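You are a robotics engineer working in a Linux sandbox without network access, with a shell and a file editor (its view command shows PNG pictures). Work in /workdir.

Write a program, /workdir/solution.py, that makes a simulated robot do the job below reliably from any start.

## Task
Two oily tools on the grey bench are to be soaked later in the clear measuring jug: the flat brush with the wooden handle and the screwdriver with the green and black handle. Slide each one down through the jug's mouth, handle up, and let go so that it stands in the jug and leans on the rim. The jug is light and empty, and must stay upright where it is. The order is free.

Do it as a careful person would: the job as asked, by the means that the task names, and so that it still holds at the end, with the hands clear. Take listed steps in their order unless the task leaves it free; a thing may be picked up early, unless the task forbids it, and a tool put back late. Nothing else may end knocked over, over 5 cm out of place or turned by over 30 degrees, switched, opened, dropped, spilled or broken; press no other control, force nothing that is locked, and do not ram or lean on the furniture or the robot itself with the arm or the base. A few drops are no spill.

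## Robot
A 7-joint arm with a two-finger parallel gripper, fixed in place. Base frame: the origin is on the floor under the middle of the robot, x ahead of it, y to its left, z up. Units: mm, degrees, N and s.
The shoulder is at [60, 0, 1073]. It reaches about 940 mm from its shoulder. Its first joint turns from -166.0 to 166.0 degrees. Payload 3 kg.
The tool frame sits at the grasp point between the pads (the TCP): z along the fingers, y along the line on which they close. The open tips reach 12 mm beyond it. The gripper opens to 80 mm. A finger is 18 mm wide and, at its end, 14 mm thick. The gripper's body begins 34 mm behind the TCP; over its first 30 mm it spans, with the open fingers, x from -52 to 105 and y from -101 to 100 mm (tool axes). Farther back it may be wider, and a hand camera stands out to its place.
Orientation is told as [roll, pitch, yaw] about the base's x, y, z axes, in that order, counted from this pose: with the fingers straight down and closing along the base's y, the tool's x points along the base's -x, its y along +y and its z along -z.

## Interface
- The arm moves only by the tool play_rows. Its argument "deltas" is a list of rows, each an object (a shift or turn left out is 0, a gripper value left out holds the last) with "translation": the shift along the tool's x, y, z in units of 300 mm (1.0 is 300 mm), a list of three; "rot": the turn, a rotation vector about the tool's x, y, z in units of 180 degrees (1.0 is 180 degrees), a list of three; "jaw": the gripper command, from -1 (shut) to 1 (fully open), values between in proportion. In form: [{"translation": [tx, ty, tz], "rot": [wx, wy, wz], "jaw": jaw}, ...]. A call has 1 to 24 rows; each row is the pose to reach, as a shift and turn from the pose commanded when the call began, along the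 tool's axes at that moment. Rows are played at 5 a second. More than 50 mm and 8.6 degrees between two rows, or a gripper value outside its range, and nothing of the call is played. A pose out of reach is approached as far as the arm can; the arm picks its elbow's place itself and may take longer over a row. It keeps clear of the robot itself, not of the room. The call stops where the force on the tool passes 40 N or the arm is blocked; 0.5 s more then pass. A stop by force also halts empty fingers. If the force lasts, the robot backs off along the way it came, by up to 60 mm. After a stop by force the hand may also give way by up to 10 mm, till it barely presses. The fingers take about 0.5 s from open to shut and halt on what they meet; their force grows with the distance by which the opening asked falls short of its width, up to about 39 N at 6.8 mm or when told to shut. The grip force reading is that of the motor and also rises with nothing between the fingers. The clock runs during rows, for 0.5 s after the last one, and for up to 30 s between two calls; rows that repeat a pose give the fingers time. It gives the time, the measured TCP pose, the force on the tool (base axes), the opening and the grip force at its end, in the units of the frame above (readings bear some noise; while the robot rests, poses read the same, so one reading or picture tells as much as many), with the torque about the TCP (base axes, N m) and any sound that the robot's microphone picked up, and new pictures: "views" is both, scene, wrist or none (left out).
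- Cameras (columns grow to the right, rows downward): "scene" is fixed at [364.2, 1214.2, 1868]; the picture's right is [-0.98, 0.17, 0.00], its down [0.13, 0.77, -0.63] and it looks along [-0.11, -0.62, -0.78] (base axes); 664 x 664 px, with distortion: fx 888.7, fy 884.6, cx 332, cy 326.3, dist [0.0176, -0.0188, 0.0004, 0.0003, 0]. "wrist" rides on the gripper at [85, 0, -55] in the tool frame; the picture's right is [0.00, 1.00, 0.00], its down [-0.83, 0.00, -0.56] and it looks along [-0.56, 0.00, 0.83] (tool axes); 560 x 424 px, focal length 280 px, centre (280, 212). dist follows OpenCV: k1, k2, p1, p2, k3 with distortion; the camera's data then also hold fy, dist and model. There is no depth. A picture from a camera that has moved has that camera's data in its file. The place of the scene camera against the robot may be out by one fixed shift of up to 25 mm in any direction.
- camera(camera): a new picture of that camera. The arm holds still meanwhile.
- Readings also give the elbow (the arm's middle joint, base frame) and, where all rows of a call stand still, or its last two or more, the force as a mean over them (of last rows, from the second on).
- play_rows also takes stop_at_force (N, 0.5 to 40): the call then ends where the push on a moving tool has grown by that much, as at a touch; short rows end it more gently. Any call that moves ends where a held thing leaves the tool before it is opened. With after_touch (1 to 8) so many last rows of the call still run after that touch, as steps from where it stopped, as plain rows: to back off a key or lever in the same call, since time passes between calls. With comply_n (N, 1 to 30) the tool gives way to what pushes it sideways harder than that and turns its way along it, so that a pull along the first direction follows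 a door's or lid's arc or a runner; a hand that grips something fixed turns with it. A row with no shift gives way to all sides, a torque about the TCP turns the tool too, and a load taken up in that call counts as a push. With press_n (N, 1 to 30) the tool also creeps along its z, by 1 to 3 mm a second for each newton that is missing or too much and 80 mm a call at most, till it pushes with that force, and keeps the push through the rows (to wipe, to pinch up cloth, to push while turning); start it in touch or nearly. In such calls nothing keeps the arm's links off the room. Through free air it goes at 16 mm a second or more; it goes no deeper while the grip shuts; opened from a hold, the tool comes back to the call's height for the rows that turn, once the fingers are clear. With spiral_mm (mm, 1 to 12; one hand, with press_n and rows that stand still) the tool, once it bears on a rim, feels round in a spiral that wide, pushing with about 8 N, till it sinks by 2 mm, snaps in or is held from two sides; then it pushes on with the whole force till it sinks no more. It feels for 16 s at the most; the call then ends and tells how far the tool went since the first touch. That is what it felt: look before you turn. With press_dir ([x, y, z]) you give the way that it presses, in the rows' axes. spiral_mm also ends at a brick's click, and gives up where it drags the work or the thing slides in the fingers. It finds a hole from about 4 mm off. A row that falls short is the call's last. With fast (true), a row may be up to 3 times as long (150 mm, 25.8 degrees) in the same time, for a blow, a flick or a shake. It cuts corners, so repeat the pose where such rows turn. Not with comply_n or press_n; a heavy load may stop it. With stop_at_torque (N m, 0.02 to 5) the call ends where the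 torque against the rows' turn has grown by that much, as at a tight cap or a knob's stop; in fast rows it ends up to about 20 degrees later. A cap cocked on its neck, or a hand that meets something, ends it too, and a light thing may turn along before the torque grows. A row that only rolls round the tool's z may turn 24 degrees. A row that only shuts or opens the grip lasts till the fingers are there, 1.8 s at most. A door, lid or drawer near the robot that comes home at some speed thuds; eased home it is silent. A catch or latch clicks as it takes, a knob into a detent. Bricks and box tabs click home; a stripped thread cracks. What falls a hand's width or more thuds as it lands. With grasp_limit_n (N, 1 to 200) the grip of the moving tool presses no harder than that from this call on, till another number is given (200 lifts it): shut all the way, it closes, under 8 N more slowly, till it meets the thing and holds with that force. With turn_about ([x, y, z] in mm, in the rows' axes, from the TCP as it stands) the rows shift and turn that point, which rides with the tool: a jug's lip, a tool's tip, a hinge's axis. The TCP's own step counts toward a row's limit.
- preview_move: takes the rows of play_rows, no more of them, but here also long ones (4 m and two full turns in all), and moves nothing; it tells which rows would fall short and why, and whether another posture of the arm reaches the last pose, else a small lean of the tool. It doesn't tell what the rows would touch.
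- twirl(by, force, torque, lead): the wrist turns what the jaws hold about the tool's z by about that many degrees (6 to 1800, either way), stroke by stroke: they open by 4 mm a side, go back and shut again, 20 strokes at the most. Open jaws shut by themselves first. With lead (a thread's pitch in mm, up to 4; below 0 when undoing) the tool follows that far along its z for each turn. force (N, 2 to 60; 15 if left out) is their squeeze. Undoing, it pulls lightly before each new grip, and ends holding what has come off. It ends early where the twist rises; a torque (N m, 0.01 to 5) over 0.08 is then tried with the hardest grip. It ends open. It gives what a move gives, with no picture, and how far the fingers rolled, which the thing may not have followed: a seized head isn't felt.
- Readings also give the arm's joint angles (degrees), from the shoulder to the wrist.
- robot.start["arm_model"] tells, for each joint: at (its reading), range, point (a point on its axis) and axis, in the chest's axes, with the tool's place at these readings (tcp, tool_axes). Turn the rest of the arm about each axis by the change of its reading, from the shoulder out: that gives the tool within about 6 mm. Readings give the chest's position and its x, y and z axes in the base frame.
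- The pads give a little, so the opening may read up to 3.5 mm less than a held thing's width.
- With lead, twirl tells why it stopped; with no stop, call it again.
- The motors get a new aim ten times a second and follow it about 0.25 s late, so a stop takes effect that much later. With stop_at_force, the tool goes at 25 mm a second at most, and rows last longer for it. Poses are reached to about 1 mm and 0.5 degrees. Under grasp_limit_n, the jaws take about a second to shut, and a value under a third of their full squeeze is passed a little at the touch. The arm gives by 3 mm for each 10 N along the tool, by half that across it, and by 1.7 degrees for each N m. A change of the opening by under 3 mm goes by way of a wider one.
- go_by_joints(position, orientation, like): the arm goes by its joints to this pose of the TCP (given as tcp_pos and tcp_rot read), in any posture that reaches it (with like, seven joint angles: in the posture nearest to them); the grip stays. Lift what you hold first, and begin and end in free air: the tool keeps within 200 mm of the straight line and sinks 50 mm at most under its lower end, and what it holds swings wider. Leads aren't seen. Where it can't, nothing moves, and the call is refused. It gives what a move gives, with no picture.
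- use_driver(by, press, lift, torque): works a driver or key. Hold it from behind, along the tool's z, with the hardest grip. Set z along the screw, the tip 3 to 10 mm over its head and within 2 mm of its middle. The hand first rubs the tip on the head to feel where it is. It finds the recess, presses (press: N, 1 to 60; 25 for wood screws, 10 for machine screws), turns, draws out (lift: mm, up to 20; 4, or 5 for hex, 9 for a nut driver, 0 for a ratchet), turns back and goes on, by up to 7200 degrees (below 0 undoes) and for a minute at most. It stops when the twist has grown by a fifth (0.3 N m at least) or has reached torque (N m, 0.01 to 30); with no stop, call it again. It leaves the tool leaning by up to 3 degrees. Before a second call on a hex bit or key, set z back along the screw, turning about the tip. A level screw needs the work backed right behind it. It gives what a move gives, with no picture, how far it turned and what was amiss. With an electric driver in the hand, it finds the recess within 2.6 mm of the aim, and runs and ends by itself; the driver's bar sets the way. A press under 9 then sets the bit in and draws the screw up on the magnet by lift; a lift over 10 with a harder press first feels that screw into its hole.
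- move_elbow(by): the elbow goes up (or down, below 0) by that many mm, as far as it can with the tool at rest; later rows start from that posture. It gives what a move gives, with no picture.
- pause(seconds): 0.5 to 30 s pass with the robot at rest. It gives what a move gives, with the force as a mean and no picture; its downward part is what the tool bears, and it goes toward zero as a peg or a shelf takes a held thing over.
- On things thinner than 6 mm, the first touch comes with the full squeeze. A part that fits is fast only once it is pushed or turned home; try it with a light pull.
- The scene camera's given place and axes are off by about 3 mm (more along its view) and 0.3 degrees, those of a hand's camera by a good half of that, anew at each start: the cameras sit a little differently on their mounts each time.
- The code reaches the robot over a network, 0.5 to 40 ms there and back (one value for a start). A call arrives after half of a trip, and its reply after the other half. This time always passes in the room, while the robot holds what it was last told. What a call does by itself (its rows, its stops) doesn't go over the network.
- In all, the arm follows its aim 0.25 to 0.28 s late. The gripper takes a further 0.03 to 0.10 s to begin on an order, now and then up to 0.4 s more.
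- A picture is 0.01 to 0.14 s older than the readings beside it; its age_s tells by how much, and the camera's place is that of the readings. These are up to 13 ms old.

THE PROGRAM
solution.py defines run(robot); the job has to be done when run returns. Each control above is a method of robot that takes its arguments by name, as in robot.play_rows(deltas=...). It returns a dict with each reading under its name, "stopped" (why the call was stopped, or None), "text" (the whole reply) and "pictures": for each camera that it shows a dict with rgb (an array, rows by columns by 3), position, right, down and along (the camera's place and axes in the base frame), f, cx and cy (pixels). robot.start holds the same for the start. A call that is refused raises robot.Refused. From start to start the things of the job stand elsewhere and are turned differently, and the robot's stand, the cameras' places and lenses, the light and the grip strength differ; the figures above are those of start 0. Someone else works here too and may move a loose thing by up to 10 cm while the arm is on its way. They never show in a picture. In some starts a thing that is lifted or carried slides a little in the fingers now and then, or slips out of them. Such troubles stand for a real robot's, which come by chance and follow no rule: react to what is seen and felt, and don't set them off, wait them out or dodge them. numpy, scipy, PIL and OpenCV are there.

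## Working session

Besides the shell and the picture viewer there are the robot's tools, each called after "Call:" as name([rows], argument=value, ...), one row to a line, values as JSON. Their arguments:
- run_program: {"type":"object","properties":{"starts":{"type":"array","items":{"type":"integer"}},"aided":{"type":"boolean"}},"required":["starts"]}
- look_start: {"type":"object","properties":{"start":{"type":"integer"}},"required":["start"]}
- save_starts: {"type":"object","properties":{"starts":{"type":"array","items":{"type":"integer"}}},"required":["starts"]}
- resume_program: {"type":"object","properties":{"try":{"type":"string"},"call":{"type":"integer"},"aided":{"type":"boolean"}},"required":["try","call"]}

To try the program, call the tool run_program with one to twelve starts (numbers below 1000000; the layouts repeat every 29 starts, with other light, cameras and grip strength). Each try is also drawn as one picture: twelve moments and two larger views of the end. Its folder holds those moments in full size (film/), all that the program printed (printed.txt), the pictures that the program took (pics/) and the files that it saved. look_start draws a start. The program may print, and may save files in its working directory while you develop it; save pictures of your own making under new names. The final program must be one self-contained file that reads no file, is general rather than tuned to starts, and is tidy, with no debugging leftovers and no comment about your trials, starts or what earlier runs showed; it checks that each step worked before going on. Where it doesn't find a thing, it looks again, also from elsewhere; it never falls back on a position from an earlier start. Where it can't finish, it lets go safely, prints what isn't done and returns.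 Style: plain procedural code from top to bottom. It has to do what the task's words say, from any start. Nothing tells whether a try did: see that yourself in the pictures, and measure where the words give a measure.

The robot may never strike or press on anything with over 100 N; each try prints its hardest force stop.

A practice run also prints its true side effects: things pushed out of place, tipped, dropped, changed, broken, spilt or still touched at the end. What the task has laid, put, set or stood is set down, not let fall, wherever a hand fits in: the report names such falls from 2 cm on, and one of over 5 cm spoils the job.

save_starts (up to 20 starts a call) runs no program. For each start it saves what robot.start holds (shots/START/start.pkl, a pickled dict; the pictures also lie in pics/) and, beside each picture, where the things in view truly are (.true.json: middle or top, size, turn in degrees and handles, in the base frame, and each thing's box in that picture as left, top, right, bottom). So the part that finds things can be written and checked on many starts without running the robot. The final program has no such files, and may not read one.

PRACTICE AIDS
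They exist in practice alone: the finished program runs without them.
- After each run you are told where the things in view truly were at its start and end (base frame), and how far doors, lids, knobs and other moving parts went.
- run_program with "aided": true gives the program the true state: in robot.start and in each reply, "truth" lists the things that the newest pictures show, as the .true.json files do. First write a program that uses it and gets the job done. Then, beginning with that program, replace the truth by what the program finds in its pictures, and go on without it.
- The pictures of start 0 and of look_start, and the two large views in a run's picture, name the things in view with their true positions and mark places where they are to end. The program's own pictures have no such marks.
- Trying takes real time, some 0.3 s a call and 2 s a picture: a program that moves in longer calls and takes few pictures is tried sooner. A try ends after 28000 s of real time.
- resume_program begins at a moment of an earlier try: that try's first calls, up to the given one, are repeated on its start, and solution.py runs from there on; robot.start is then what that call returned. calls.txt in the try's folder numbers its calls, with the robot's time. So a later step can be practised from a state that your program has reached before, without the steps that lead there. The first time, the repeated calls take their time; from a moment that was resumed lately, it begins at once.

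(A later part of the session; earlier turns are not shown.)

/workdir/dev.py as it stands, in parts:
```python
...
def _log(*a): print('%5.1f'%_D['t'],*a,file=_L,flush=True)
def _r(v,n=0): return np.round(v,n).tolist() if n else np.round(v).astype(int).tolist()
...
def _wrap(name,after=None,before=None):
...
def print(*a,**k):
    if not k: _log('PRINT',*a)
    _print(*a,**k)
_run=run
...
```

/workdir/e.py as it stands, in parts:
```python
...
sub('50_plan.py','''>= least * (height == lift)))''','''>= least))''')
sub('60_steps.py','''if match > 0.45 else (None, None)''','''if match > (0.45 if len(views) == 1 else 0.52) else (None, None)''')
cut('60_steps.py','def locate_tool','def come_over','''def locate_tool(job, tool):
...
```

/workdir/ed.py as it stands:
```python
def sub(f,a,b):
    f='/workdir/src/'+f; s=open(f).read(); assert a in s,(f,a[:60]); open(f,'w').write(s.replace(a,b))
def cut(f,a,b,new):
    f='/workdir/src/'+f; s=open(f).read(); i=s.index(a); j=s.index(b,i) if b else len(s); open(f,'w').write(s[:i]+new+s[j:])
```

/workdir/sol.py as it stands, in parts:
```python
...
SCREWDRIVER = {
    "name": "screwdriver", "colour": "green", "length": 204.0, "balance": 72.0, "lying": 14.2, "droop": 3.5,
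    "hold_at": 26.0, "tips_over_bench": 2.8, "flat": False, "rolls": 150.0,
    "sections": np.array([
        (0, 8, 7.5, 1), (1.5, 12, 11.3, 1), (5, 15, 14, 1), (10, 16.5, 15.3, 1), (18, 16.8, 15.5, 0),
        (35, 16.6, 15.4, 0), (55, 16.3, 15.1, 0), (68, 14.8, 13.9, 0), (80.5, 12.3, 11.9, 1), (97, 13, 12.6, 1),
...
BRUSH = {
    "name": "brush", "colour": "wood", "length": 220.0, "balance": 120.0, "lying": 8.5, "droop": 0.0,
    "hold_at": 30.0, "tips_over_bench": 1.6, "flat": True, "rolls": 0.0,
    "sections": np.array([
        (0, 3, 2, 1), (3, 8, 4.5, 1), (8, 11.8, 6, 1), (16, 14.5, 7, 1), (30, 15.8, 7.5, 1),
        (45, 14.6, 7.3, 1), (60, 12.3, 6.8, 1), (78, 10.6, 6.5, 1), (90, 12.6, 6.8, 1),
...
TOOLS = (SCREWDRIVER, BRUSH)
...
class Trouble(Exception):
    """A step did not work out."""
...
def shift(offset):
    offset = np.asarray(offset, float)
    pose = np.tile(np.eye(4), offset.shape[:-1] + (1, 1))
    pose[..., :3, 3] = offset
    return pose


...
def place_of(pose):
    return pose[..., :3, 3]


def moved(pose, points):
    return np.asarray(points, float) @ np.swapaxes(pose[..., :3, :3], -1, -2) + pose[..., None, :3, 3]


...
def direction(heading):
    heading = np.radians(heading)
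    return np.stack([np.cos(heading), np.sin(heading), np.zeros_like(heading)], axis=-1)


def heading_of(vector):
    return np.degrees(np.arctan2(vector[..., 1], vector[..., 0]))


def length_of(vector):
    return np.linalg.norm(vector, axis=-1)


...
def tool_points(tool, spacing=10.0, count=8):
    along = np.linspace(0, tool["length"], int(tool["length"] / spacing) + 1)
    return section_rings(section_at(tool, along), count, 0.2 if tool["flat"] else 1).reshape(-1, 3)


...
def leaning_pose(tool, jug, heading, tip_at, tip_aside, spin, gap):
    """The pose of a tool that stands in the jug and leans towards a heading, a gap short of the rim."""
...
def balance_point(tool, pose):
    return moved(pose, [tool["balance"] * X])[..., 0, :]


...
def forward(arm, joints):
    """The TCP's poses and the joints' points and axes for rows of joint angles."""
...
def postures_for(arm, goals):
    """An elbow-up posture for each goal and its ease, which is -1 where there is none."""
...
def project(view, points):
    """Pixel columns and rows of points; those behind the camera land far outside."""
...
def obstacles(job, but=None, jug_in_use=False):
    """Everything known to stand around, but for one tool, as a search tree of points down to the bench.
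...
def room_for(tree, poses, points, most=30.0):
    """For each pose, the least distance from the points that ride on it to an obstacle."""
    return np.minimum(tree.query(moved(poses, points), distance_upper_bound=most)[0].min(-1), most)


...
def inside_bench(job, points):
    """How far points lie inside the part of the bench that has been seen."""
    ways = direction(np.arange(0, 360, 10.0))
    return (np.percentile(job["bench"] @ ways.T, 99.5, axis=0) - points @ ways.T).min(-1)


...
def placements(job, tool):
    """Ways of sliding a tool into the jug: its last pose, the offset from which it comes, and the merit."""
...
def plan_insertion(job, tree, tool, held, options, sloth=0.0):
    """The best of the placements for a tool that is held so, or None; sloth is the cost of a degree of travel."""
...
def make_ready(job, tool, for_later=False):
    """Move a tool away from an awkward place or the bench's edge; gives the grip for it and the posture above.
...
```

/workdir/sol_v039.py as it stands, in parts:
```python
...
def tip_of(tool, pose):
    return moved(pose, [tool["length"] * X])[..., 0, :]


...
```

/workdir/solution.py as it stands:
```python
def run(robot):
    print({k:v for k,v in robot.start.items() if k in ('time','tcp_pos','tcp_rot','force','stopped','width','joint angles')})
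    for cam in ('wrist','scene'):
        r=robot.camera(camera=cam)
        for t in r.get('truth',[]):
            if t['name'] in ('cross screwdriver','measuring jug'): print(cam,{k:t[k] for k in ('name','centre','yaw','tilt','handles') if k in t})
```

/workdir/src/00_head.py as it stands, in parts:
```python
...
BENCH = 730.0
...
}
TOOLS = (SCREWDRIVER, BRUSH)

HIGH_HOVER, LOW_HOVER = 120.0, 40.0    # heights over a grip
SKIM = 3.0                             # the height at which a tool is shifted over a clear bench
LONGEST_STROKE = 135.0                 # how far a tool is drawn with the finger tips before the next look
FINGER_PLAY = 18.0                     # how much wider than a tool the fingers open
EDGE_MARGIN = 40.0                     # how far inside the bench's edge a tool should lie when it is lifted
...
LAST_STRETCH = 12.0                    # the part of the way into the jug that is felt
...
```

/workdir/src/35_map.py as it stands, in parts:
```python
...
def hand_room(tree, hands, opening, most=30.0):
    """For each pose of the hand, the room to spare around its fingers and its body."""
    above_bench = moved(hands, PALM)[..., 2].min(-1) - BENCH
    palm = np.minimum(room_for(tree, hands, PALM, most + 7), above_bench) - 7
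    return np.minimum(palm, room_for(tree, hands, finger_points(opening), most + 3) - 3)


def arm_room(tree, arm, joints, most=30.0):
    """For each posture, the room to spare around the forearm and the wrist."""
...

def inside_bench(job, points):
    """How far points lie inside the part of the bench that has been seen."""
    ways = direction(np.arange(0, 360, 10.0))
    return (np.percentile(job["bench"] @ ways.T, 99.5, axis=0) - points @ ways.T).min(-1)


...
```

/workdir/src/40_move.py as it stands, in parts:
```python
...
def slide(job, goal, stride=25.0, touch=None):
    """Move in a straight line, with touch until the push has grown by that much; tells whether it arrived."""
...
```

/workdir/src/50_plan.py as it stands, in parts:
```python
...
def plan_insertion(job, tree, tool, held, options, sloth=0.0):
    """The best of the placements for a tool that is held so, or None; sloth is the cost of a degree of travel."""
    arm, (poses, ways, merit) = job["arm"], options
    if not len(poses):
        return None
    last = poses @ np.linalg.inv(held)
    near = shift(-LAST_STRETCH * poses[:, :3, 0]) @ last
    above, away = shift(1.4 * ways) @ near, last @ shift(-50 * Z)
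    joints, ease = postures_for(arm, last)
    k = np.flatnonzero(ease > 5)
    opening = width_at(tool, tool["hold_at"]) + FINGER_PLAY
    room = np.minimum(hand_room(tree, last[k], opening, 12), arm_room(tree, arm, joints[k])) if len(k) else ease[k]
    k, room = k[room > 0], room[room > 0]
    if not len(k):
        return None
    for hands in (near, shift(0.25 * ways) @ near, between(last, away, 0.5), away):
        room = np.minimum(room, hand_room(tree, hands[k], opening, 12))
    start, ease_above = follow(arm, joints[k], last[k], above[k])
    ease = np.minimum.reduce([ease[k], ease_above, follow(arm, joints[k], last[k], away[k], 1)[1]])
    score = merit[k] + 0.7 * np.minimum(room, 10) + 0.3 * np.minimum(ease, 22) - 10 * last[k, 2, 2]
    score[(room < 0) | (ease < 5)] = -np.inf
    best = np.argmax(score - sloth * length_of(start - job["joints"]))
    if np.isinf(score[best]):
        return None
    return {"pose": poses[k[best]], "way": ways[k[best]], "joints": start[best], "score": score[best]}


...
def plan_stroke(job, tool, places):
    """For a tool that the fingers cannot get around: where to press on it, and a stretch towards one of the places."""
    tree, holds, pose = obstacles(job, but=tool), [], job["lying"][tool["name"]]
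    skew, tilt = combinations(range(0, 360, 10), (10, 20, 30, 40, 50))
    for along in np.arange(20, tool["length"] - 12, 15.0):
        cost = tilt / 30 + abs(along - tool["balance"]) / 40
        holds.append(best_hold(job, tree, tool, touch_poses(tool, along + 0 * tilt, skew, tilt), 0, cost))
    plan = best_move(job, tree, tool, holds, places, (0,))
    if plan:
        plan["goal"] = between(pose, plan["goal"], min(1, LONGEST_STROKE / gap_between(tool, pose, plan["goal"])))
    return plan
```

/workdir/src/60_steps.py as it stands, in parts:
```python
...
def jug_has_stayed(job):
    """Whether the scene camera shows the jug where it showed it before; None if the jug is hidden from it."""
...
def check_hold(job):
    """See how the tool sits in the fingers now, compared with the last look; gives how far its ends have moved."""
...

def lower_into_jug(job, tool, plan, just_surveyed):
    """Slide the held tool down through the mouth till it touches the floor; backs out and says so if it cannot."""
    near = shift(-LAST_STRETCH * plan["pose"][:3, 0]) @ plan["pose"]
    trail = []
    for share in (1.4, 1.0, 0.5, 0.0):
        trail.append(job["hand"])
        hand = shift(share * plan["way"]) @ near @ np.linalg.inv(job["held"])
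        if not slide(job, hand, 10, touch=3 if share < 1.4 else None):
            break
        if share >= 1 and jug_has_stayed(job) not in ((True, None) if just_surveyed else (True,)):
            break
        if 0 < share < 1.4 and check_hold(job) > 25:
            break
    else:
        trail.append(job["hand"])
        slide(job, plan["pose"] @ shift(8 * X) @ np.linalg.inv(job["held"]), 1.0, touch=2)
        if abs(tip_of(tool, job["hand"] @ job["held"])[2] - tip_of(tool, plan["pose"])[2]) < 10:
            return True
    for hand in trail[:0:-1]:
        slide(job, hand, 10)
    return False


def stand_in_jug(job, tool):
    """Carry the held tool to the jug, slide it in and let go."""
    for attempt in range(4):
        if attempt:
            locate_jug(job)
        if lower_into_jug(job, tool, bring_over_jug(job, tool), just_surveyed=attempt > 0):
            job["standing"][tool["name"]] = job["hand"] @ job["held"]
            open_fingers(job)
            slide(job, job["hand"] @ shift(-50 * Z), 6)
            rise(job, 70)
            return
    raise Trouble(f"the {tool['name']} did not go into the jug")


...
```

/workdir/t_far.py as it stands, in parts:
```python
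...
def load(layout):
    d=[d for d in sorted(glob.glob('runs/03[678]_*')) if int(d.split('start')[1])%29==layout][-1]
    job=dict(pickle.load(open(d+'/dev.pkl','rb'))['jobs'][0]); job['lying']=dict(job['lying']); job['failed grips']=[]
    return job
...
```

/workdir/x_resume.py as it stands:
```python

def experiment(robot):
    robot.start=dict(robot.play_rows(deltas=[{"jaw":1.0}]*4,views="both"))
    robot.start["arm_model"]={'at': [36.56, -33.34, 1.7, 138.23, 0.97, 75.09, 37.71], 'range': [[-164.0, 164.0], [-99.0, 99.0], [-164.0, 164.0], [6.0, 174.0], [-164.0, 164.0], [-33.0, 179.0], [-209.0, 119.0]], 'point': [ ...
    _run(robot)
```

Call:
resume_program(try="039_start416", call=108, aided=true)

```text
start 416: the program ran to its end; ended at 185 s after 2 calls; force stops 0; side effects: screwdriver is still touched; picture: runs/041_start416/film.png
truly, at the start (base frame, mm): chip brush middle [318.0, 322.0, 738.0], turned 105.0 degrees; measuring jug middle [540.0, 98.0, 802.0], turned 96.0 degrees; cross screwdriver middle [818.0, 116.0, 745.0], turned 156.0 degrees
truly, at the end (base frame, mm): chip brush middle [318.0, 322.0, 738.0], turned 105.0 degrees; measuring jug middle [540.0, 98.0, 802.0], turned 96.0 degrees; cross screwdriver middle [594.0, 69.0, 909.0], turned 164.0 degrees; milled heart middle [656.0, 391.0, 743.0], turned 4.0 degrees; milled heart middle [722.0, 391.0, 743.0], turned -3.0 degrees; parts tray middle [720.0, 390.0, 739.0], turned 1.0 degrees
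truly, parts that move: light switch turns from 0 (shut) to 60 (open) degrees: 60 at the start, 60 to 60 on the way, 60 at the end; main switch turns from 0 (shut) to 90 (open) degrees: 90 at the start, 90 to 90 on the way, 90 at the end; vice switch turns from 0 (shut) to 60 (open) degrees: 0 at the start, 0 to 0 on the way, 0 at the end
{'stopped': None, 'time': 185.3, 'tcp_pos': [618.5, 62.4, 982.7], 'tcp_rot': [-0.3, -23.8, -15.0], 'force': [0.6, 0.6, -0.8], 'width': 31.7, 'joint angles': [6.8, 2.4, -1.0, 137.1, -25.7, 20.0, 43.5]}
wrist {'name': 'measuring jug', 'centre': [540.0, 98.0, 802.0], 'yaw': 96.0, 'tilt': 0, 'handles': [[531.0, 177.0, 810.0]]}
wrist {'name': 'cross screwdriver', 'centre': [594.0, 69.0, 909.0], 'yaw': 164.0, 'tilt': 69, 'handles': [[614.0, 63.0, 961.0]]}
scene {'name': 'measuring jug', 'centre': [540.0, 98.0, 802.0], 'yaw': 96.0, 'tilt': 0, 'handles': [[531.0, 177.0, 810.0]]}
scene {'name': 'cross screwdriver', 'centre': [594.0, 69.0, 909.0], 'yaw': 164.0, 'tilt': 69, 'handles': [[614.0, 63.0, 961.0]]}
```

Call:
resume_program(try="039_start416", call=110, aided=true)

```text
start 416: the program ran to its end; ended at 190 s after 2 calls; force stops 0; side effects: screwdriver is still touched; picture: runs/042_start416/film.png
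truly, at the start (base frame, mm): chip brush middle [318.0, 322.0, 738.0], turned 105.0 degrees; measuring jug middle [540.0, 98.0, 802.0], turned 96.0 degrees; cross screwdriver middle [818.0, 116.0, 745.0], turned 156.0 degrees
truly, at the end (base frame, mm): chip brush middle [318.0, 322.0, 738.0], turned 105.0 degrees; measuring jug middle [540.0, 98.0, 802.0], turned 96.0 degrees; cross screwdriver middle [553.0, 80.0, 843.0], turned 164.0 degrees; milled heart middle [656.0, 391.0, 743.0], turned 4.0 degrees; milled heart middle [722.0, 391.0, 743.0], turned -3.0 degrees; parts tray middle [720.0, 390.0, 739.0], turned 1.0 degrees
{'stopped': None, 'time': 189.6, 'tcp_pos': [587.1, 70.4, 912.0], 'tcp_rot': [-0.2, -19.5, -14.7], 'force': [0.6, 0.6, -0.8], 'width': 31.9, 'joint angles': [7.3, 7.7, -1.4, 141.5, -28.5, 14.2, 47.3]}
wrist {'name': 'measuring jug', 'centre': [540.0, 98.0, 802.0], 'yaw': 96.0, 'tilt': 0, 'handles': [[531.0, 177.0, 810.0]]}
wrist {'name': 'cross screwdriver', 'centre': [553.0, 80.0, 843.0], 'yaw': 164.0, 'tilt': 61, 'handles': [[580.0, 72.0, 892.0]]}
scene {'name': 'measuring jug', 'centre': [540.0, 98.0, 802.0], 'yaw': 96.0, 'tilt': 0, 'handles': [[531.0, 177.0, 810.0]]}
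scene {'name': 'cross screwdriver', 'centre': [553.0, 80.0, 843.0], 'yaw': 164.0, 'tilt': 61, 'handles': [[580.0, 72.0, 892.0]]}
```

```bash
cd /workdir && cp sol_v039.py solution.py && cat > t_armfit.py <<'EOF'
import pickle,glob,sys
from sol import *
def frames(arm,joints):
    hands,points,axes=forward(arm,joints); return hands[0],points[0],axes[0]
def spheres(arm,joints):
    hand,p,a=frames(arm,joints); w=p[5]; out=[]
    s=S
    for t in (0,40,80): out.append((w+s*t*a[5],50))
    for t,side,r in ((50,85,42),(100,80,40),(150,60,45),(200,25,56),(250,0,58),(300,0,58)): out.append((w-t*a[4]*F+s*side*a[5],r))
    for t in (-50,0,50): out.append((p[3]+t*a[3],64))
    for b in (170,205,245): out.append((moved(hand,[-b*Z])[0],48))
    return out
S=float(sys.argv[1]); F=1
ims=[]
for d in sorted(glob.glob('runs/03[678]_*')):
    D=pickle.load(open(d+'/dev.pkl','rb')); arm=D['jobs'][0]['arm']
    for sc in D['scenes'][::2]:
        v=sc['pic']; hand,p,a=frames(arm,sc['joints'])
        px=project(v,p[[3,5]])
        if px.min()<70 or px.max()>600: continue
        if not ims: print(np.round(p),np.round(a,2),np.round(place_of(hand)),np.round(moved(np.linalg.inv(hand),p[5:])))
        im=cv2.resize(v['rgb'][...,::-1],None,fx=2,fy=2,interpolation=cv2.INTER_CUBIC)
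        for c,r in spheres(arm,sc['joints']):
            q=project(v,c)*2+0.5; rr=2*v['f']*r/((c-v['position'])@v['along'])
            cv2.circle(im,tuple(np.round(q).astype(int).tolist()),int(rr),(0,0,255),1,cv2.LINE_AA)
        q=project(v,place_of(hand))*2; cv2.circle(im,tuple(np.round(q).astype(int).tolist()),4,(0,255,255),-1)
        c=(project(v,p[5]*0.75+p[3]*0.25)*2).astype(int)+300
        im=cv2.copyMakeBorder(im,300,300,300,300,0)[c[1]-280:c[1]+280,c[0]-280:c[0]+280]
        ims.append(im); break
print(len(ims)); ims=ims[:6]
cv2.imwrite('armfit.png',np.vstack([np.hstack(ims[i:i+3]) for i in (0,3)]))
EOF
python3 t_armfit.py 1
```

```text
[[  60.    0. 1073.]
 [  60.    0. 1073.]
 [ 178.  195. 1292.]
 [ 231.  225. 1237.]
 [ 509.  502. 1264.]
 [ 509.  502. 1264.]
 [ 613.  566. 1200.]] [[ 0.    0.    1.  ]
 [-0.85  0.52  0.  ]
 [ 0.37  0.62  0.69]
 [-0.67  0.7  -0.26]
 [ 0.74  0.66 -0.13]
 [-0.65  0.64 -0.41]
 [ 0.51 -0.03 -0.86]] [ 664.  564. 1114.] [[  17.  -86. -207.]
 [  -0.    0. -100.]]
2Traceback (most recent call last):
  File "/workdir/t_armfit.py", line 31, in <module>
    cv2.imwrite('armfit.png',np.vstack([np.hstack(ims[i:i+3]) for i in (0,3)]))
                                        ~~~~~~~~~^^^^^^^^^^^^
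    return _nx.concatenate(arrs, 1, dtype=dtype, casting=casting)
           ~~~~~~~~~~~~~~~^^^^^^^^^^^^^^^^^^^^^^^^^^^^^^^^^^^^^^^
ValueError: need at least one array to concatenate
```

View /workdir/armfit.png

```text
The path /workdir/armfit.png does not exist. Please provide a valid path.
```

```bash
cd /workdir && sed -i 's/px=project(v,p\[\[3,5\]\])/px=project(v,p[[5]])/; s/if px.min()<70 or px.max()>600/if px.min()<110 or px.max()>560/; s/runs\/03\[678\]_/runs\/03[2-8]_/; s/ims=ims\[:6\]/ims=(ims[::max(1,len(ims)\/\/6)]+[0*ims[0]]*6)[:6]/' t_armfit.py && python3 t_armfit.py 1 | tail -1
```

```text
Traceback (most recent call last):
  File "/workdir/t_armfit.py", line 16, in <module>
    D=pickle.load(open(d+'/dev.pkl','rb')); arm=D['jobs'][0]['arm']
                                                ~~~~~~~~~^^^
IndexError: list index out of range
```

View /workdir/armfit.png

```text
The path /workdir/armfit.png does not exist. Please provide a valid path.
```

```bash
cd /workdir && sed -i 's/runs\/03\[2-8\]_/runs\/03[678]_/' t_armfit.py && python3 t_armfit.py 1 | tail -1
```

```text
14
```

View /workdir/armfit.png

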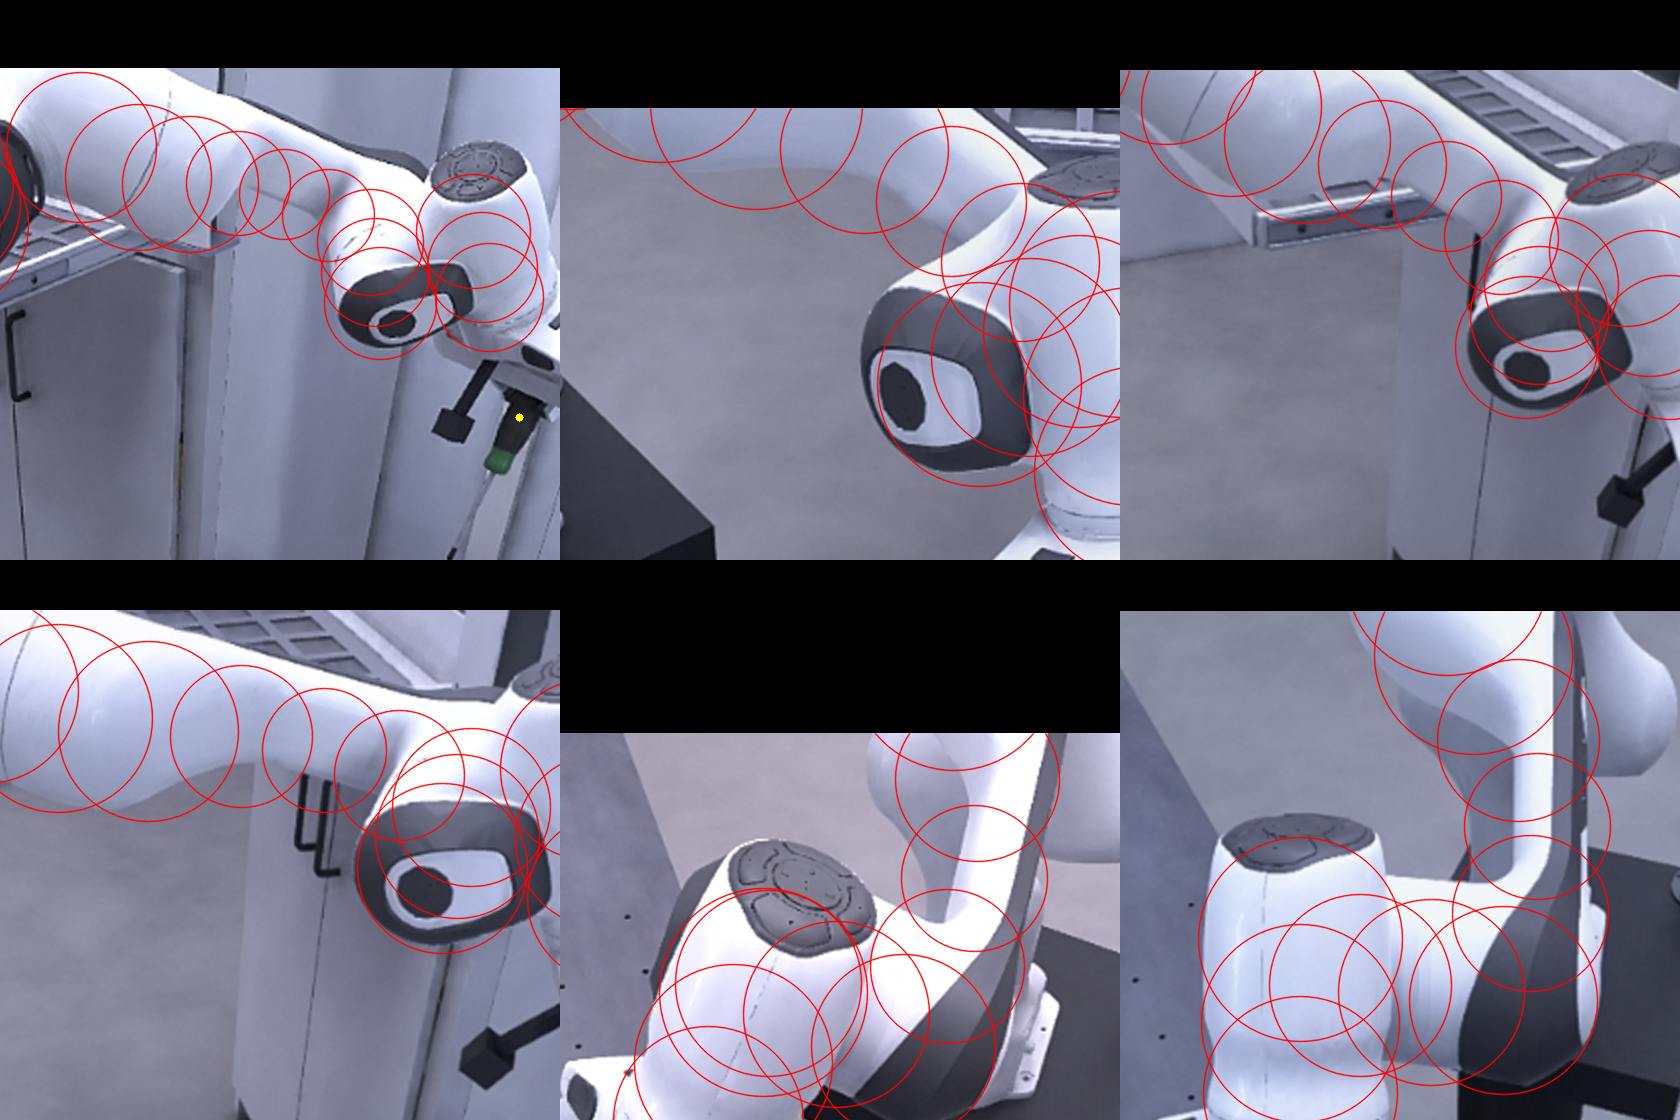

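```bash
cd /workdir && cat > t_mc2.py <<'EOF'
import pickle,sys,glob,os
os.environ['OMP_NUM_THREADS']='1'
from multiprocessing import Pool
import sol
from sol import *
def tele(kind):
    def f(job,tool,plan):
        job['lying'][tool['name']]=plan['goal']; job['ev'].append(kind+tool['name'][0]+str(int(plan['lift'])))
    return f
sol.locate_tool=lambda job,tool:None; sol.shift_tool=tele('shift-'); sol.stroke=tele('stroke-')
def load(layout):
    d=[d for d in sorted(glob.glob('runs/03[678]_*')) if int(d.split('start')[1])%29==layout][-1]
    jobs=pickle.load(open(d+'/dev.pkl','rb'))['jobs']; job=dict(jobs[0])
    job.update({'lying':dict(job['lying']),'standing':{},'failed grips':[],'ev':[],'holding':None})
    return job
def displace(job,tool,ang,dist):
    p=job['lying'][tool['name']]; sh=job['arm']['points'][0]; b=balance_point(tool,p)
    q=shift(dist*direction(heading_of(b-sh)+ang))@p
    if room_for(obstacles(job,but=tool),q,tool_points(tool),40)<8 or inside_bench(job,moved(q,[0*X,tool['length']*X])).min()<5: return False
    job['lying'][tool['name']]=q; return True
def one(case):
    layout,name,ang,dist=case; job=load(layout); sh=job['arm']['points'][0]; T=BRUSH if name=='b' else SCREWDRIVER
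    pending=[True]
    def info(): 
        p=job['lying'][T['name']]; b=balance_point(T,p); j=place_of(job['jug'])
        return 'jug r%.0f a%.0f tool r%.0f a%.0f h%.0f'%(length_of((j-sh)[:2]),heading_of(j-sh),length_of((b-sh)[:2]),heading_of(b-sh),heading_of(p[:3,0]))
    if not displace(dict(job,lying=dict(job['lying'])),T,ang,dist): return None
    def disturb():
        if pending: pending.pop(); displace(job,T,ang,dist); job['ev'].append('MOVED '+info())
    if T is BRUSH:
        trial=dict(job,lying=dict(job['lying']),ev=[])
        try: make_ready(trial,BRUSH,for_later=True)
        except Trouble: pass
        if trial['ev']: disturb()
    try: make_ready(job,BRUSH,for_later=True)
    except Trouble as e: job['ev'].append('[early: %s]'%e)
    job['ev'].append('|')
    try:
        for tool in TOOLS:
            if tool is T: disturb()
            grip,_=make_ready(job,tool); del job['lying'][tool['name']]
            plan=plan_insertion(job,obstacles(job),tool,np.linalg.inv(grip),placements(job,tool))
            if plan is None: raise Trouble('no insertion')
            h=np.array([heading_of(-plan['pose'][:3,0])])
            job['standing'][tool['name']]=leaning_pose(tool,job['jug'],h,0*h-41,0*h,0*h,0.)[0] if tool is SCREWDRIVER else plan['pose']
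        ok=True
    except Trouble as e: job['ev'].append('[%s]'%e); ok=False
    print(case,'ok' if ok else 'FAIL',' '.join(job['ev']),flush=True)
    return ok
if __name__=='__main__':
    if len(sys.argv)>1: cases=[eval(l.split(')')[0]+')') for l in open(sys.argv[1]) if 'FAIL' in l]
    else:
        cases=[]
        for layout in range(29):
            job=load(layout)
            for n,T in (('b',BRUSH),('s',SCREWDRIVER)):
                r=length_of((balance_point(T,job['lying'][T['name']])-job['arm']['points'][0])[:2])
                if r>700: cases+=[(layout,n,a,d) for a in (-70,-25,25,70) for d in (60,95)]
    print(len(cases),flush=True)
    R=[r for r in Pool(2).map(one,cases,1) if r is not None]; print(sum(R),'of',len(R))
EOF
(timeout 3000 python3 t_mc2.py > mc2_a.txt 2>&1; echo done) ; grep -c ok mc2_a.txt; grep FAIL mc2_a.txt; tail -1 mc2_a.txt; head -1 mc2_a.txt
```

```text
Still running in the background as job /tmp/bash_jobs.1000/6c910c7eea3d (pid 10983).
```

```bash
cd /workdir && head -1 mc2_a.txt; grep -c ' ok ' mc2_a.txt; grep FAIL mc2_a.txt | cut -c1-220
```

```text
224
45
(3, 'b', -70, 60) FAIL MOVED jug r490 a-1 tool r904 a6 h91 [early: the handle of the brush cannot be reached] | shift-s3 [the handle of the brush cannot be reached]
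(3, 'b', -25, 60) FAIL MOVED jug r490 a-1 tool r937 a8 h91 [early: the handle of the brush cannot be reached] | shift-s3 [the handle of the brush cannot be reached]
(3, 'b', 25, 60) FAIL MOVED jug r490 a-1 tool r937 a11 h91 [early: the handle of the brush cannot be reached] | shift-s3 [the handle of the brush cannot be reached]
(3, 'b', 70, 60) FAIL MOVED jug r490 a-1 tool r904 a13 h91 [early: the handle of the brush cannot be reached] | shift-s3 [the handle of the brush cannot be reached]
(7, 'b', -70, 60) FAIL MOVED jug r661 a4 tool r867 a9 h-125 [early: the handle of the brush cannot be reached] | shift-s3 [the handle of the brush cannot be reached]
(7, 'b', -70, 95) FAIL MOVED jug r661 a4 tool r882 a7 h-125 [early: the handle of the brush cannot be reached] | shift-s3 [the handle of the brush cannot be reached]
(11, 'b', -70, 95) FAIL MOVED jug r636 a8 tool r907 a3 h-31 [early: the handle of the brush cannot be reached] | shift-s3 [the handle of the brush cannot be reached]
(11, 'b', -25, 60) FAIL MOVED jug r636 a8 tool r925 a7 h-31 [early: the handle of the brush cannot be reached] | shift-s3 [the handle of the brush cannot be reached]
(11, 'b', -25, 95) FAIL MOVED jug r636 a8 tool r957 a6 h-31 [early: the handle of the brush cannot be reached] | shift-s3 [the handle of the brush cannot be reached]
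(11, 'b', 25, 95) FAIL MOVED jug r636 a8 tool r957 a11 h-31 [early: the handle of the brush cannot be reached] | shift-s3 [the handle of the brush cannot be reached]
(12, 'b', 25, 95) FAIL MOVED jug r664 a2 tool r943 a14 h145 [early: the handle of the brush cannot be reached] | shift-s3 shift-s3 [the handle of the brush cannot be reached]
```

```bash
cd /workdir && cat > t_moves.py <<'EOF'
import pickle,glob,re,numpy as np
for d in sorted(glob.glob('runs/0[1-4]*')):
    try: txt=open(d+'/dev.txt').read().splitlines()
    except Exception: continue
    ev=[(float(l.split()[0]),l) for l in txt if 'no longer lies' in l or 'has moved' in l]
    if not ev: continue
    try: V=pickle.load(open(d+'/dev.pkl','rb'))['views']
    except Exception: continue
    for t,l in ev:
        n='chip brush' if 'brush' in l else 'cross screwdriver'
        seq=[(v['t'],v['truth'][n]) for v in V if v.get('truth') and n in v['truth']]
        b=[s for tt,s in seq if tt<t-3]; a=[s for tt,s in seq if tt>=t-0.1]
        if not a or not b: continue
        b,a=b[-1],a[0]; r=lambda p:np.hypot(p[0]-60,p[1])
        dd=np.subtract(a['centre'],b['centre'])[:2]
        if np.hypot(*dd)>15: print(d[5:],n[:5],'lay %2d'%(int(d.split('start')[1])%29),'dist %.0f dyaw %.0f'%(np.hypot(*dd),(a['yaw']-b['yaw']+180)%360-180),'r %.0f -> %.0f'%(r(b['centre']),r(a['centre'])),'handle r %.0f -> %.0f'%(r(b['handles'][0]),r(a['handles'][0])))
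EOF
python3 t_moves.py; grep -c ' ok ' mc2_a.txt; grep FAIL mc2_a.txt | tail -n +12 | cut -c1-200
```

```text
012_start2 chip  lay  2 dist 52 dyaw 7 r 825 -> 805 handle r 890 -> 870
012_start8 cross lay  8 dist 75 dyaw 11 r 355 -> 383 handle r 302 -> 329
013_start1 cross lay  1 dist 61 dyaw -3 r 341 -> 342 handle r 307 -> 315
013_start7 cross lay  7 dist 56 dyaw 0 r 444 -> 482 handle r 431 -> 474
105
(21, 's', -25, 60) FAIL | MOVED jug r621 a-3 tool r925 a6 h-174 [the handle of the screwdriver cannot be reached]
(24, 'b', -25, 60) FAIL MOVED jug r601 a5 tool r928 a4 h55 [early: the handle of the brush cannot be reached] | shift-s3 [the handle of the brush cannot be reached]
(24, 'b', -25, 95) FAIL MOVED jug r601 a5 tool r960 a4 h55 [early: the handle of the brush cannot be reached] | shift-s3 [the handle of the brush cannot be reached]
(28, 'b', -25, 95) FAIL MOVED jug r547 a1 tool r971 a8 h-1 [early: the handle of the brush cannot be reached] | shift-s3 [the handle of the brush cannot be reached]Traceback (most recent call last):
  File "/workdir/t_moves.py", line 5, in <module>
    ev=[(float(l.split()[0]),l) for l in txt if 'no longer lies' in l or 'has moved' in l]
         ~~~~~^^^^^^^^^^^^^^
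ValueError: could not convert string to float: 'raise'
```

```bash
cd /workdir && sed -i "s/for l in txt if 'no longer lies' in l or 'has moved' in l/for l in txt if ('no longer lies' in l or 'has moved' in l) and 'PRINT' in l/" t_moves.py && python3 t_moves.py; grep -c ' ok ' mc2_a.txt; grep FAIL mc2_a.txt | tail -n +16 | cut -c1-200; tail -1 mc2_a.txt
```

```text
012_start2 chip  lay  2 dist 52 dyaw 7 r 825 -> 805 handle r 890 -> 870
012_start8 cross lay  8 dist 75 dyaw 11 r 355 -> 383 handle r 302 -> 329
013_start1 cross lay  1 dist 61 dyaw -3 r 341 -> 342 handle r 307 -> 315
013_start7 cross lay  7 dist 56 dyaw 0 r 444 -> 482 handle r 431 -> 474
015_start1 cross lay  1 dist 50 dyaw 0 r 341 -> 389 handle r 307 -> 357
015_start11 cross lay 11 dist 80 dyaw 2 r 417 -> 368 handle r 403 -> 347
015_start12 cross lay 12 dist 77 dyaw -2 r 459 -> 426 handle r 418 -> 391
016_start13 cross lay 13 dist 78 dyaw -5 r 348 -> 381 handle r 329 -> 367
016_start3 cross lay  3 dist 101 dyaw -11 r 375 -> 275 handle r 374 -> 290
016_start5 cross lay  5 dist 98 dyaw -3 r 446 -> 431 handle r 502 -> 488
018_start23 cross lay 23 dist 69 dyaw 6 r 318 -> 386 handle r 349 -> 410
018_start24 cross lay 24 dist 70 dyaw -6 r 395 -> 325 handle r 389 -> 326
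018_start27 cross lay 27 dist 129 dyaw 27 r 270 -> 369 handle r 325 -> 405
019_start129 cross lay 13 dist 64 dyaw 2 r 268 -> 326 handle r 323 -> 381
019_start132 cross lay 16 dist 67 dyaw 4 r 294 -> 270 handle r 244 -> 217
021_start128 cross lay 12 dist 78 dyaw -5 r 459 -> 536 handle r 418 -> 493
021_start135 cross lay 19 dist 78 dyaw -7 r 496 -> 438 handle r 458 -> 400
021_start205 cross lay  2 dist 53 dyaw -2 r 371 -> 320 handle r 356 -> 311
021_start207 cross lay  4 dist 56 dyaw -4 r 756 -> 801 handle r 741 -> 784
021_start210 cross lay  7 dist 59 dyaw 3 r 422 -> 471 handle r 368 -> 417
021_start211 cross lay  8 dist 51 dyaw 0 r 355 -> 405 handle r 302 -> 352
022_start218 cross lay 15 dist 67 dyaw 11 r 503 -> 437 handle r 507 -> 453
022_start223 cross lay 20 dist 94 dyaw -5 r 352 -> 446 handle r 394 -> 485
022_start225 cross lay 22 dist 67 dyaw 8 r 754 -> 690 handle r 748 -> 694
022_start226 cross lay 23 dist 89 dyaw 1 r 367 -> 345 handle r 406 -> 393
022_start227 cross lay 24 dist 50 dyaw -2 r 395 -> 352 handle r 389 -> 346
025_start262 cross lay  1 dist 92 dyaw -4 r 341 -> 366 handle r 308 -> 341
026_start300 cross lay 10 dist 90 dyaw -2 r 767 -> 846 handle r 815 -> 895
026_start301 cross lay 11 dist 66 dyaw 1 r 417 -> 377 handle r 403 -> 372
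026_start302 chip  lay 12 dist 89 dyaw -1 r 529 -> 520 handle r 526 -> 527
026_start305 cross lay 15 dist 57 dyaw -4 r 503 -> 554 handle r 507 -> 552
026_start306 cross lay 16 dist 78 dyaw -5 r 294 -> 285 handle r 244 -> 241
026_start308 cross lay 18 dist 68 dyaw 2 r 530 -> 590 handle r 491 -> 547
026_start311 cross lay 21 dist 71 dyaw 0 r 839 -> 769 handle r 895 -> 825
036_start324 chip  lay  5 dist 77 dyaw 6 r 809 -> 835 handle r 870 -> 898
036_start328 cross lay  9 dist 80 dyaw -1 r 464 -> 496 handle r 462 -> 483
036_start329 cross lay 10 dist 52 dyaw 0 r 767 -> 802 handle r 815 -> 851
036_start330 chip  lay 11 dist 80 dyaw 9 r 865 -> 877 handle r 817 -> 825
036_start351 cross lay  3 dist 58 dyaw -6 r 360 -> 341 handle r 413 -> 397
037_start336 chip  lay 17 dist 65 dyaw 3 r 831 -> 783 handle r 884 -> 836
037_start339 chip  lay 20 dist 67 dyaw -4 r 862 -> 854 handle r 818 -> 811
037_start341 chip  lay 22 dist 81 dyaw -2 r 384 -> 445 handle r 338 -> 404
038_start346 cross lay 27 dist 94 dyaw 0 r 323 -> 337 handle r 366 -> 369
038_start347 chip  lay 28 dist 88 dyaw 15 r 878 -> 886 handle r 815 -> 822
038_start348 chip  lay  0 dist 88 dyaw 13 r 757 -> 669 handle r 751 -> 680
038_start349 chip  lay  1 dist 63 dyaw 0 r 860 -> 824 handle r 833 -> 801
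040_start416 cross lay 10 dist 98 dyaw -5 r 767 -> 759 handle r 815 -> 800
105
(28, 'b', 70, 60) ok MOVED jug r547 a1 tool r906 a13 h-1 shift-b3 | shift-s3
```

```bash
cd /workdir && tail -2 mc2_a.txt; cat ed.py; grep -n "arm_room" src/*.py
```

```text
(28, 'b', 70, 95) ok MOVED jug r547 a1 tool r921 a15 h-1 shift-b3 | shift-s3
106 of 121
def sub(f,a,b):
    f='/workdir/src/'+f; s=open(f).read(); assert a in s,(f,a[:60]); open(f,'w').write(s.replace(a,b))
def cut(f,a,b,new):
    f='/workdir/src/'+f; s=open(f).read(); i=s.index(a); j=s.index(b,i) if b else len(s); open(f,'w').write(s[:i]+new+s[j:])
src/35_map.py:105:def arm_room(tree, arm, joints, most=30.0):
src/40_move.py:77:                            arm_room(tree, job["arm"], postures, 60) + 20])
src/50_plan.py:75:    room = np.minimum(hand_room(tree, last[k], opening, 12), arm_room(tree, arm, joints[k])) if len(k) else ease[k]
src/50_plan.py:113:        room = np.minimum(hand_room(tree, hands[k], opening, 12), arm_room(tree, arm, joints[k]))
src/50_plan.py:161:            fine = (reached & (ease_of(arm, joints) > 1 + 9 * share) & (arm_room(tree, arm, joints) > 10 * share)
```

```bash
cd /workdir && python3 - <<'EOF'
from ed import *
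sub('00_head.py','''TOOLS = (SCREWDRIVER, BRUSH)
''','''TOOLS = (SCREWDRIVER, BRUSH)

# Spheres that fill the wrist and the forearm: distance back from the wrist, offset along its axis, and radius.
FOREARM = np.array([(0, -28, 52), (0, 10, 52), (0, 48, 52), (0, 86, 52), (50, 85, 46), (100, 75, 46), (150, 50, 54),
                    (200, 10, 62), (250, 0, 62), (300, 0, 70), (350, 0, 90)])
''')
cut('35_map.py','def arm_room','def inside_bench','''def arm_room(tree, arm, joints, most=30.0):
    """For each posture, the room to spare around the elbow, the forearm and the wrist."""
    hands, points, axes = forward(arm, joints)
    forearm = points[:, 5:6] - FOREARM[:, :1] * axes[:, 4:5] + FOREARM[:, 1:2] * axes[:, 5:6]
    middles = np.concatenate([forearm, points[:, 3:4], moved(hands, [-200 * Z, -245 * Z])], axis=1)
    radii = np.append(FOREARM[:, 2], (90, 56, 56)) + 8
    distance = np.minimum(tree.query(middles, distance_upper_bound=most + radii.max())[0], middles[..., 2] - BENCH)
    return np.minimum((distance - radii).min(1), most)


''')
sub('40_move.py','arm_room(tree, job["arm"], postures, 60) + 20])','arm_room(tree, job["arm"], postures, 60)])')
sub('50_plan.py','''    room = np.minimum(hand_room(tree, last[k], opening, 12), arm_room(tree, arm, joints[k])) if len(k) else ease[k]
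''','''    if not len(k):
        return None
    room = np.minimum(hand_room(tree, last[k], opening, 12), arm_room(tree, arm, joints[k]) / 2 - 4)
''')
sub('50_plan.py','room = np.minimum(hand_room(tree, hands[k], opening, 12), arm_room(tree, arm, joints[k]))','room = np.minimum(hand_room(tree, hands[k], opening, 12), arm_room(tree, arm, joints[k]) / 2)')
sub('50_plan.py','(arm_room(tree, arm, joints) > 10 * share)','(arm_room(tree, arm, joints) > 20 * share)')
sub('50_plan.py','np.arange(20, tool["length"] - 12, 15.0)','np.arange(12, tool["length"] - 10, 14.0)')
cut('60_steps.py','def lower_into_jug','def stand_in_jug','''def lower_into_jug(job, tool, plan, just_surveyed):
    """Slide the held tool down through the mouth till it touches the floor; backs out and says so if it cannot."""
    near = shift(-LAST_STRETCH * plan["pose"][:3, 0]) @ plan["pose"]
    trail = []
    for share in (1.4, 1.0, 0.5, 0.0):
        pose = shift(share * plan["way"]) @ near
        if not slide(job, pose @ np.linalg.inv(job["held"]), 10, touch=3 if share < 1.4 else None):
            break
        trail.append(tip_of(tool, pose))
        if share >= 1 and jug_has_stayed(job) not in ((True, None) if just_surveyed else (True,)):
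            break
        if 0 < share < 1.4 and check_hold(job) > 25:
            break
    else:
        slide(job, plan["pose"] @ shift(8 * X) @ np.linalg.inv(job["held"]), 1.0, touch=2)
        if abs(tip_of(tool, job["hand"] @ job["held"])[2] - tip_of(tool, plan["pose"])[2]) < 10:
            return True
    for tip in reversed(trail):
        check_hold(job)
        slide(job, shift(tip - tip_of(tool, job["hand"] @ job["held"])) @ job["hand"], 10)
    return False


''')
EOF
./build.sh && cp sol_v039.py solution.py && echo "(11, 'b', -33, 58) FAIL" >> mc2_a.txt && timeout 560 python3 t_mc2.py mc2_a.txt | cut -c1-210
```

```text
16
(3, 'b', -25, 60) FAIL MOVED jug r490 a-1 tool r937 a8 h91 [early: the handle of the brush cannot be reached] | shift-s3 [the handle of the brush cannot be reached]
(3, 'b', -70, 60) FAIL MOVED jug r490 a-1 tool r904 a6 h91 [early: the handle of the brush cannot be reached] | shift-s3 [the handle of the brush cannot be reached]
(3, 'b', 25, 60) FAIL MOVED jug r490 a-1 tool r937 a11 h91 [early: the handle of the brush cannot be reached] | shift-s3 [the handle of the brush cannot be reached]
(3, 'b', 70, 60) ok MOVED jug r490 a-1 tool r904 a13 h91 stroke-b0 stroke-b0 | shift-s3
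(7, 'b', -70, 60) ok MOVED jug r661 a4 tool r867 a9 h-125 stroke-b0 shift-b3 | shift-s3
(7, 'b', -70, 95) FAIL MOVED jug r661 a4 tool r882 a7 h-125 [early: the handle of the brush cannot be reached] | shift-s3 [the handle of the brush cannot be reached]
(11, 'b', -25, 60) ok MOVED jug r636 a8 tool r925 a7 h-31 stroke-b0 | shift-s3
(11, 'b', -70, 95) ok MOVED jug r636 a8 tool r907 a3 h-31 stroke-b0 shift-b3 | shift-s3
(11, 'b', -25, 95) FAIL MOVED jug r636 a8 tool r957 a6 h-31 [early: the handle of the brush cannot be reached] | shift-s3 [the handle of the brush cannot be reached]
(11, 'b', 25, 95) ok MOVED jug r636 a8 tool r957 a11 h-31 stroke-b0 | shift-s3
(21, 's', -25, 60) ok | MOVED jug r621 a-3 tool r925 a6 h-174 stroke-s0 shift-s3
(12, 'b', 25, 95) FAIL MOVED jug r664 a2 tool r943 a14 h145 [early: the handle of the brush cannot be reached] | shift-s3 shift-s3 [the handle of the brush cannot be reached]
(24, 'b', -25, 60) ok MOVED jug r601 a5 tool r928 a4 h55 stroke-b0 | shift-s3
(24, 'b', -25, 95) FAIL MOVED jug r601 a5 tool r960 a4 h55 [early: the handle of the brush cannot be reached] | shift-s3 [the handle of the brush cannot be reached]
(28, 'b', -25, 95) ok MOVED jug r547 a1 tool r971 a8 h-1 shift-b3 | shift-s3
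(11, 'b', -33, 58) ok MOVED jug r636 a8 tool r919 a7 h-31 stroke-b0 | shift-s3
9 of 16
```

```bash
cd /workdir && ls shots | head -3; python3 - <<'EOF'
import pickle,glob
import numpy as np
f=[p for p in glob.glob('shots/*/start.pkl') if int(p.split('/')[1])%29==11]
print(f)
s=pickle.load(open(f[0],'rb'))
am={k:np.array(v).tolist() for k,v in s['arm_model'].items()}
open('x_resume.py','w').write('''
_AM=%r
def experiment(robot):
    robot.play_rows(deltas=[{"jaw":1.0}]*3)
    w=robot.camera(camera='wrist'); s=robot.camera(camera='scene')
    robot.start=dict(s,arm_model=_AM,pictures={'wrist':w['pictures']['wrist'],'scene':s['pictures']['scene']})
    _run(robot)
'''%am)
open('x_resume.py','a').write('''
def _room(r,t,job,*a,**k):
    if job['hand'][2,3]<BENCH+45 and job['jug'] is not None:
        _log('   low: arm room %.0f'%arm_room(obstacles(job),job['arm'],job['joints'],60)[0],_r(job['joints']))
_wrap('slide',_room)
_wrap('come_over',None,lambda job,tool,grip,joints,o:_log('   planned arm room %.0f'%arm_room(obstacles(job),job['arm'],postures_for(job['arm'],(job['lying'][tool['name']]@grip)[None])[0],60)[0],_r(postures_for(job['arm'],(job['lying'][tool['name']]@grip)[None])[0][0])))
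''')
EOF
./build.sh x_resume.py; cat build.sh
```

```text
0
1
10
['shots/69/start.pkl', 'shots/98/start.pkl', 'shots/11/start.pkl', 'shots/40/start.pkl']
#!/bin/bash
cd /workdir; cat src/*.py > sol.py; cat sol.py dev.py $1 > solution.py; python3 -m py_compile solution.py
```

Call:
resume_program(try="039_start417", call=43, aided=true)

```text
start 417: the program crashed; ended at 75 s after 3 calls; force stops 0; side effects: none; picture: runs/043_start417/film.png
truly, at the start (base frame, mm): chip brush middle [915.0, 133.0, 738.0], turned -30.0 degrees; measuring jug middle [699.0, 74.0, 802.0], turned -51.0 degrees; cross screwdriver middle [441.0, -169.0, 745.0], turned 48.0 degrees
truly, at the end (base frame, mm): chip brush middle [967.0, 107.0, 738.0], turned -27.0 degrees; measuring jug middle [699.0, 74.0, 802.0], turned -51.0 degrees; cross screwdriver middle [441.0, -169.0, 745.0], turned 48.0 degrees; milled heart middle [847.0, -52.0, 743.0], turned -131.0 degrees; milled heart middle [801.0, -99.0, 743.0], turned -138.0 degrees; parts tray middle [801.0, -97.0, 739.0], turned -134.0 degrees
truly, parts that move: light switch turns from 0 (shut) to 60 (open) degrees: 60 at the start, 60 to 60 on the way, 60 at the end; main switch turns from 0 (shut) to 90 (open) degrees: 90 at the start, 90 to 90 on the way, 90 at the end; vice switch turns from 0 (shut) to 60 (open) degrees: 0 at the start, 0 to 0 on the way, 0 at the end; program switch turns from 0 (shut) to 60 (open) degrees: 0 at the start, 0 to 0 on the way, 0 at the end
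Traceback (most recent call last):
  File "solution.py", line 1483, in run
    try: (globals().get('experiment') or _run)(_Robot(robot))
         ~~~~~~~~~~~~~~~~~~~~~~~~~~~~~~~~~~~~~^^^^^^^^^^^^^^^
  File "solution.py", line 1493, in experiment
    _run(robot)
    ~~~~^^^^^^^
  File "solution.py", line 1368, in run
    job = begin(robot)
  File "solution.py", line 1355, in begin
    job = {"robot": robot, "arm": read_arm(robot.start), "clutter": np.zeros((0, 3)), "bench": np.zeros((0, 3)),
                                  ~~~~~~~~^^^^^^^^^^^^^
  File "solution.py", line 232, in read_arm
    model, chest = start["arm_model"], np.array(start["chest position"])
                                                ~~~~~^^^^^^^^^^^^^^^^^^
KeyError: 'chest position'
```

```bash
cd /workdir && cat runs/043_start417/dev.txt | cut -c1-170
```

```text
 75.2 Traceback (most recent call last):
  File "solution.py", line 1483, in run
    try: (globals().get('experiment') or _run)(_Robot(robot))
         ~~~~~~~~~~~~~~~~~~~~~~~~~~~~~~~~~~~~~^^^^^^^^^^^^^^^
  File "solution.py", line 1493, in experiment
    _run(robot)
    ~~~~^^^^^^^
  File "solution.py", line 1368, in run
    job = begin(robot)
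  File "solution.py", line 1355, in begin
    job = {"robot": robot, "arm": read_arm(robot.start), "clutter": np.zeros((0, 3)), "bench": np.zeros((0, 3)),
                                  ~~~~~~~~^^^^^^^^^^^^^
  File "solution.py", line 232, in read_arm
    model, chest = start["arm_model"], np.array(start["chest position"])
                                                ~~~~~^^^^^^^^^^^^^^^^^^
KeyError: 'chest position'

 75.2 cpu 0
```

```bash
cd /workdir && sed -i 's/^    robot.play_rows(deltas=\[{"jaw":1.0}\]\*3)/    s0=robot.play_rows(deltas=[{"jaw":1.0}]*3)/; s/robot.start=dict(s,arm_model/robot.start=dict(s0,arm_model/' x_resume.py && ./build.sh x_resume.py
```

```text
(no output)
```

Call:
resume_program(try="039_start417", call=43, aided=true)

```text
start 417: the program ran to its end; ended at 392 s after 208 calls; force stops 0; side effects: none; picture: runs/044_start417/film.png
truly, at the start (base frame, mm): chip brush middle [915.0, 133.0, 738.0], turned -30.0 degrees; measuring jug middle [699.0, 74.0, 802.0], turned -51.0 degrees; cross screwdriver middle [441.0, -169.0, 745.0], turned 48.0 degrees
truly, at the end (base frame, mm): chip brush middle [702.0, 126.0, 843.0], turned -105.0 degrees; measuring jug middle [699.0, 74.0, 802.0], turned -51.0 degrees; cross screwdriver middle [694.0, 84.0, 824.0], turned 163.0 degrees; milled heart middle [801.0, -99.0, 743.0], turned -138.0 degrees; milled heart middle [847.0, -52.0, 743.0], turned -131.0 degrees; parts tray middle [801.0, -97.0, 739.0], turned -134.0 degrees; aluminium blank middle [644.0, -219.0, 771.0], turned -135.0 degrees; aluminium blank middle [679.0, -254.0, 771.0], turned -135.0 degrees
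truly, parts that move: light switch turns from 0 (shut) to 60 (open) degrees: 60 at the start, 60 to 60 on the way, 60 at the end; main switch turns from 0 (shut) to 90 (open) degrees: 90 at the start, 90 to 90 on the way, 90 at the end; vice switch turns from 0 (shut) to 60 (open) degrees: 0 at the start, 0 to 0 on the way, 0 at the end; program switch turns from 0 (shut) to 60 (open) degrees: 0 at the start, 0 to 0 on the way, 0 at the end; table button slides from 0 (shut) to 4 (open) mm: -0 at the start, -0 to -0 on the way, -0 at the end; reset button slides from 0 (shut) to 4 (open) mm: -0 at the start, -0 to -0 on the way, -0 at the end
Trouble: the screwdriver slipped out of the fingers.
Both tools stand in the jug.
```

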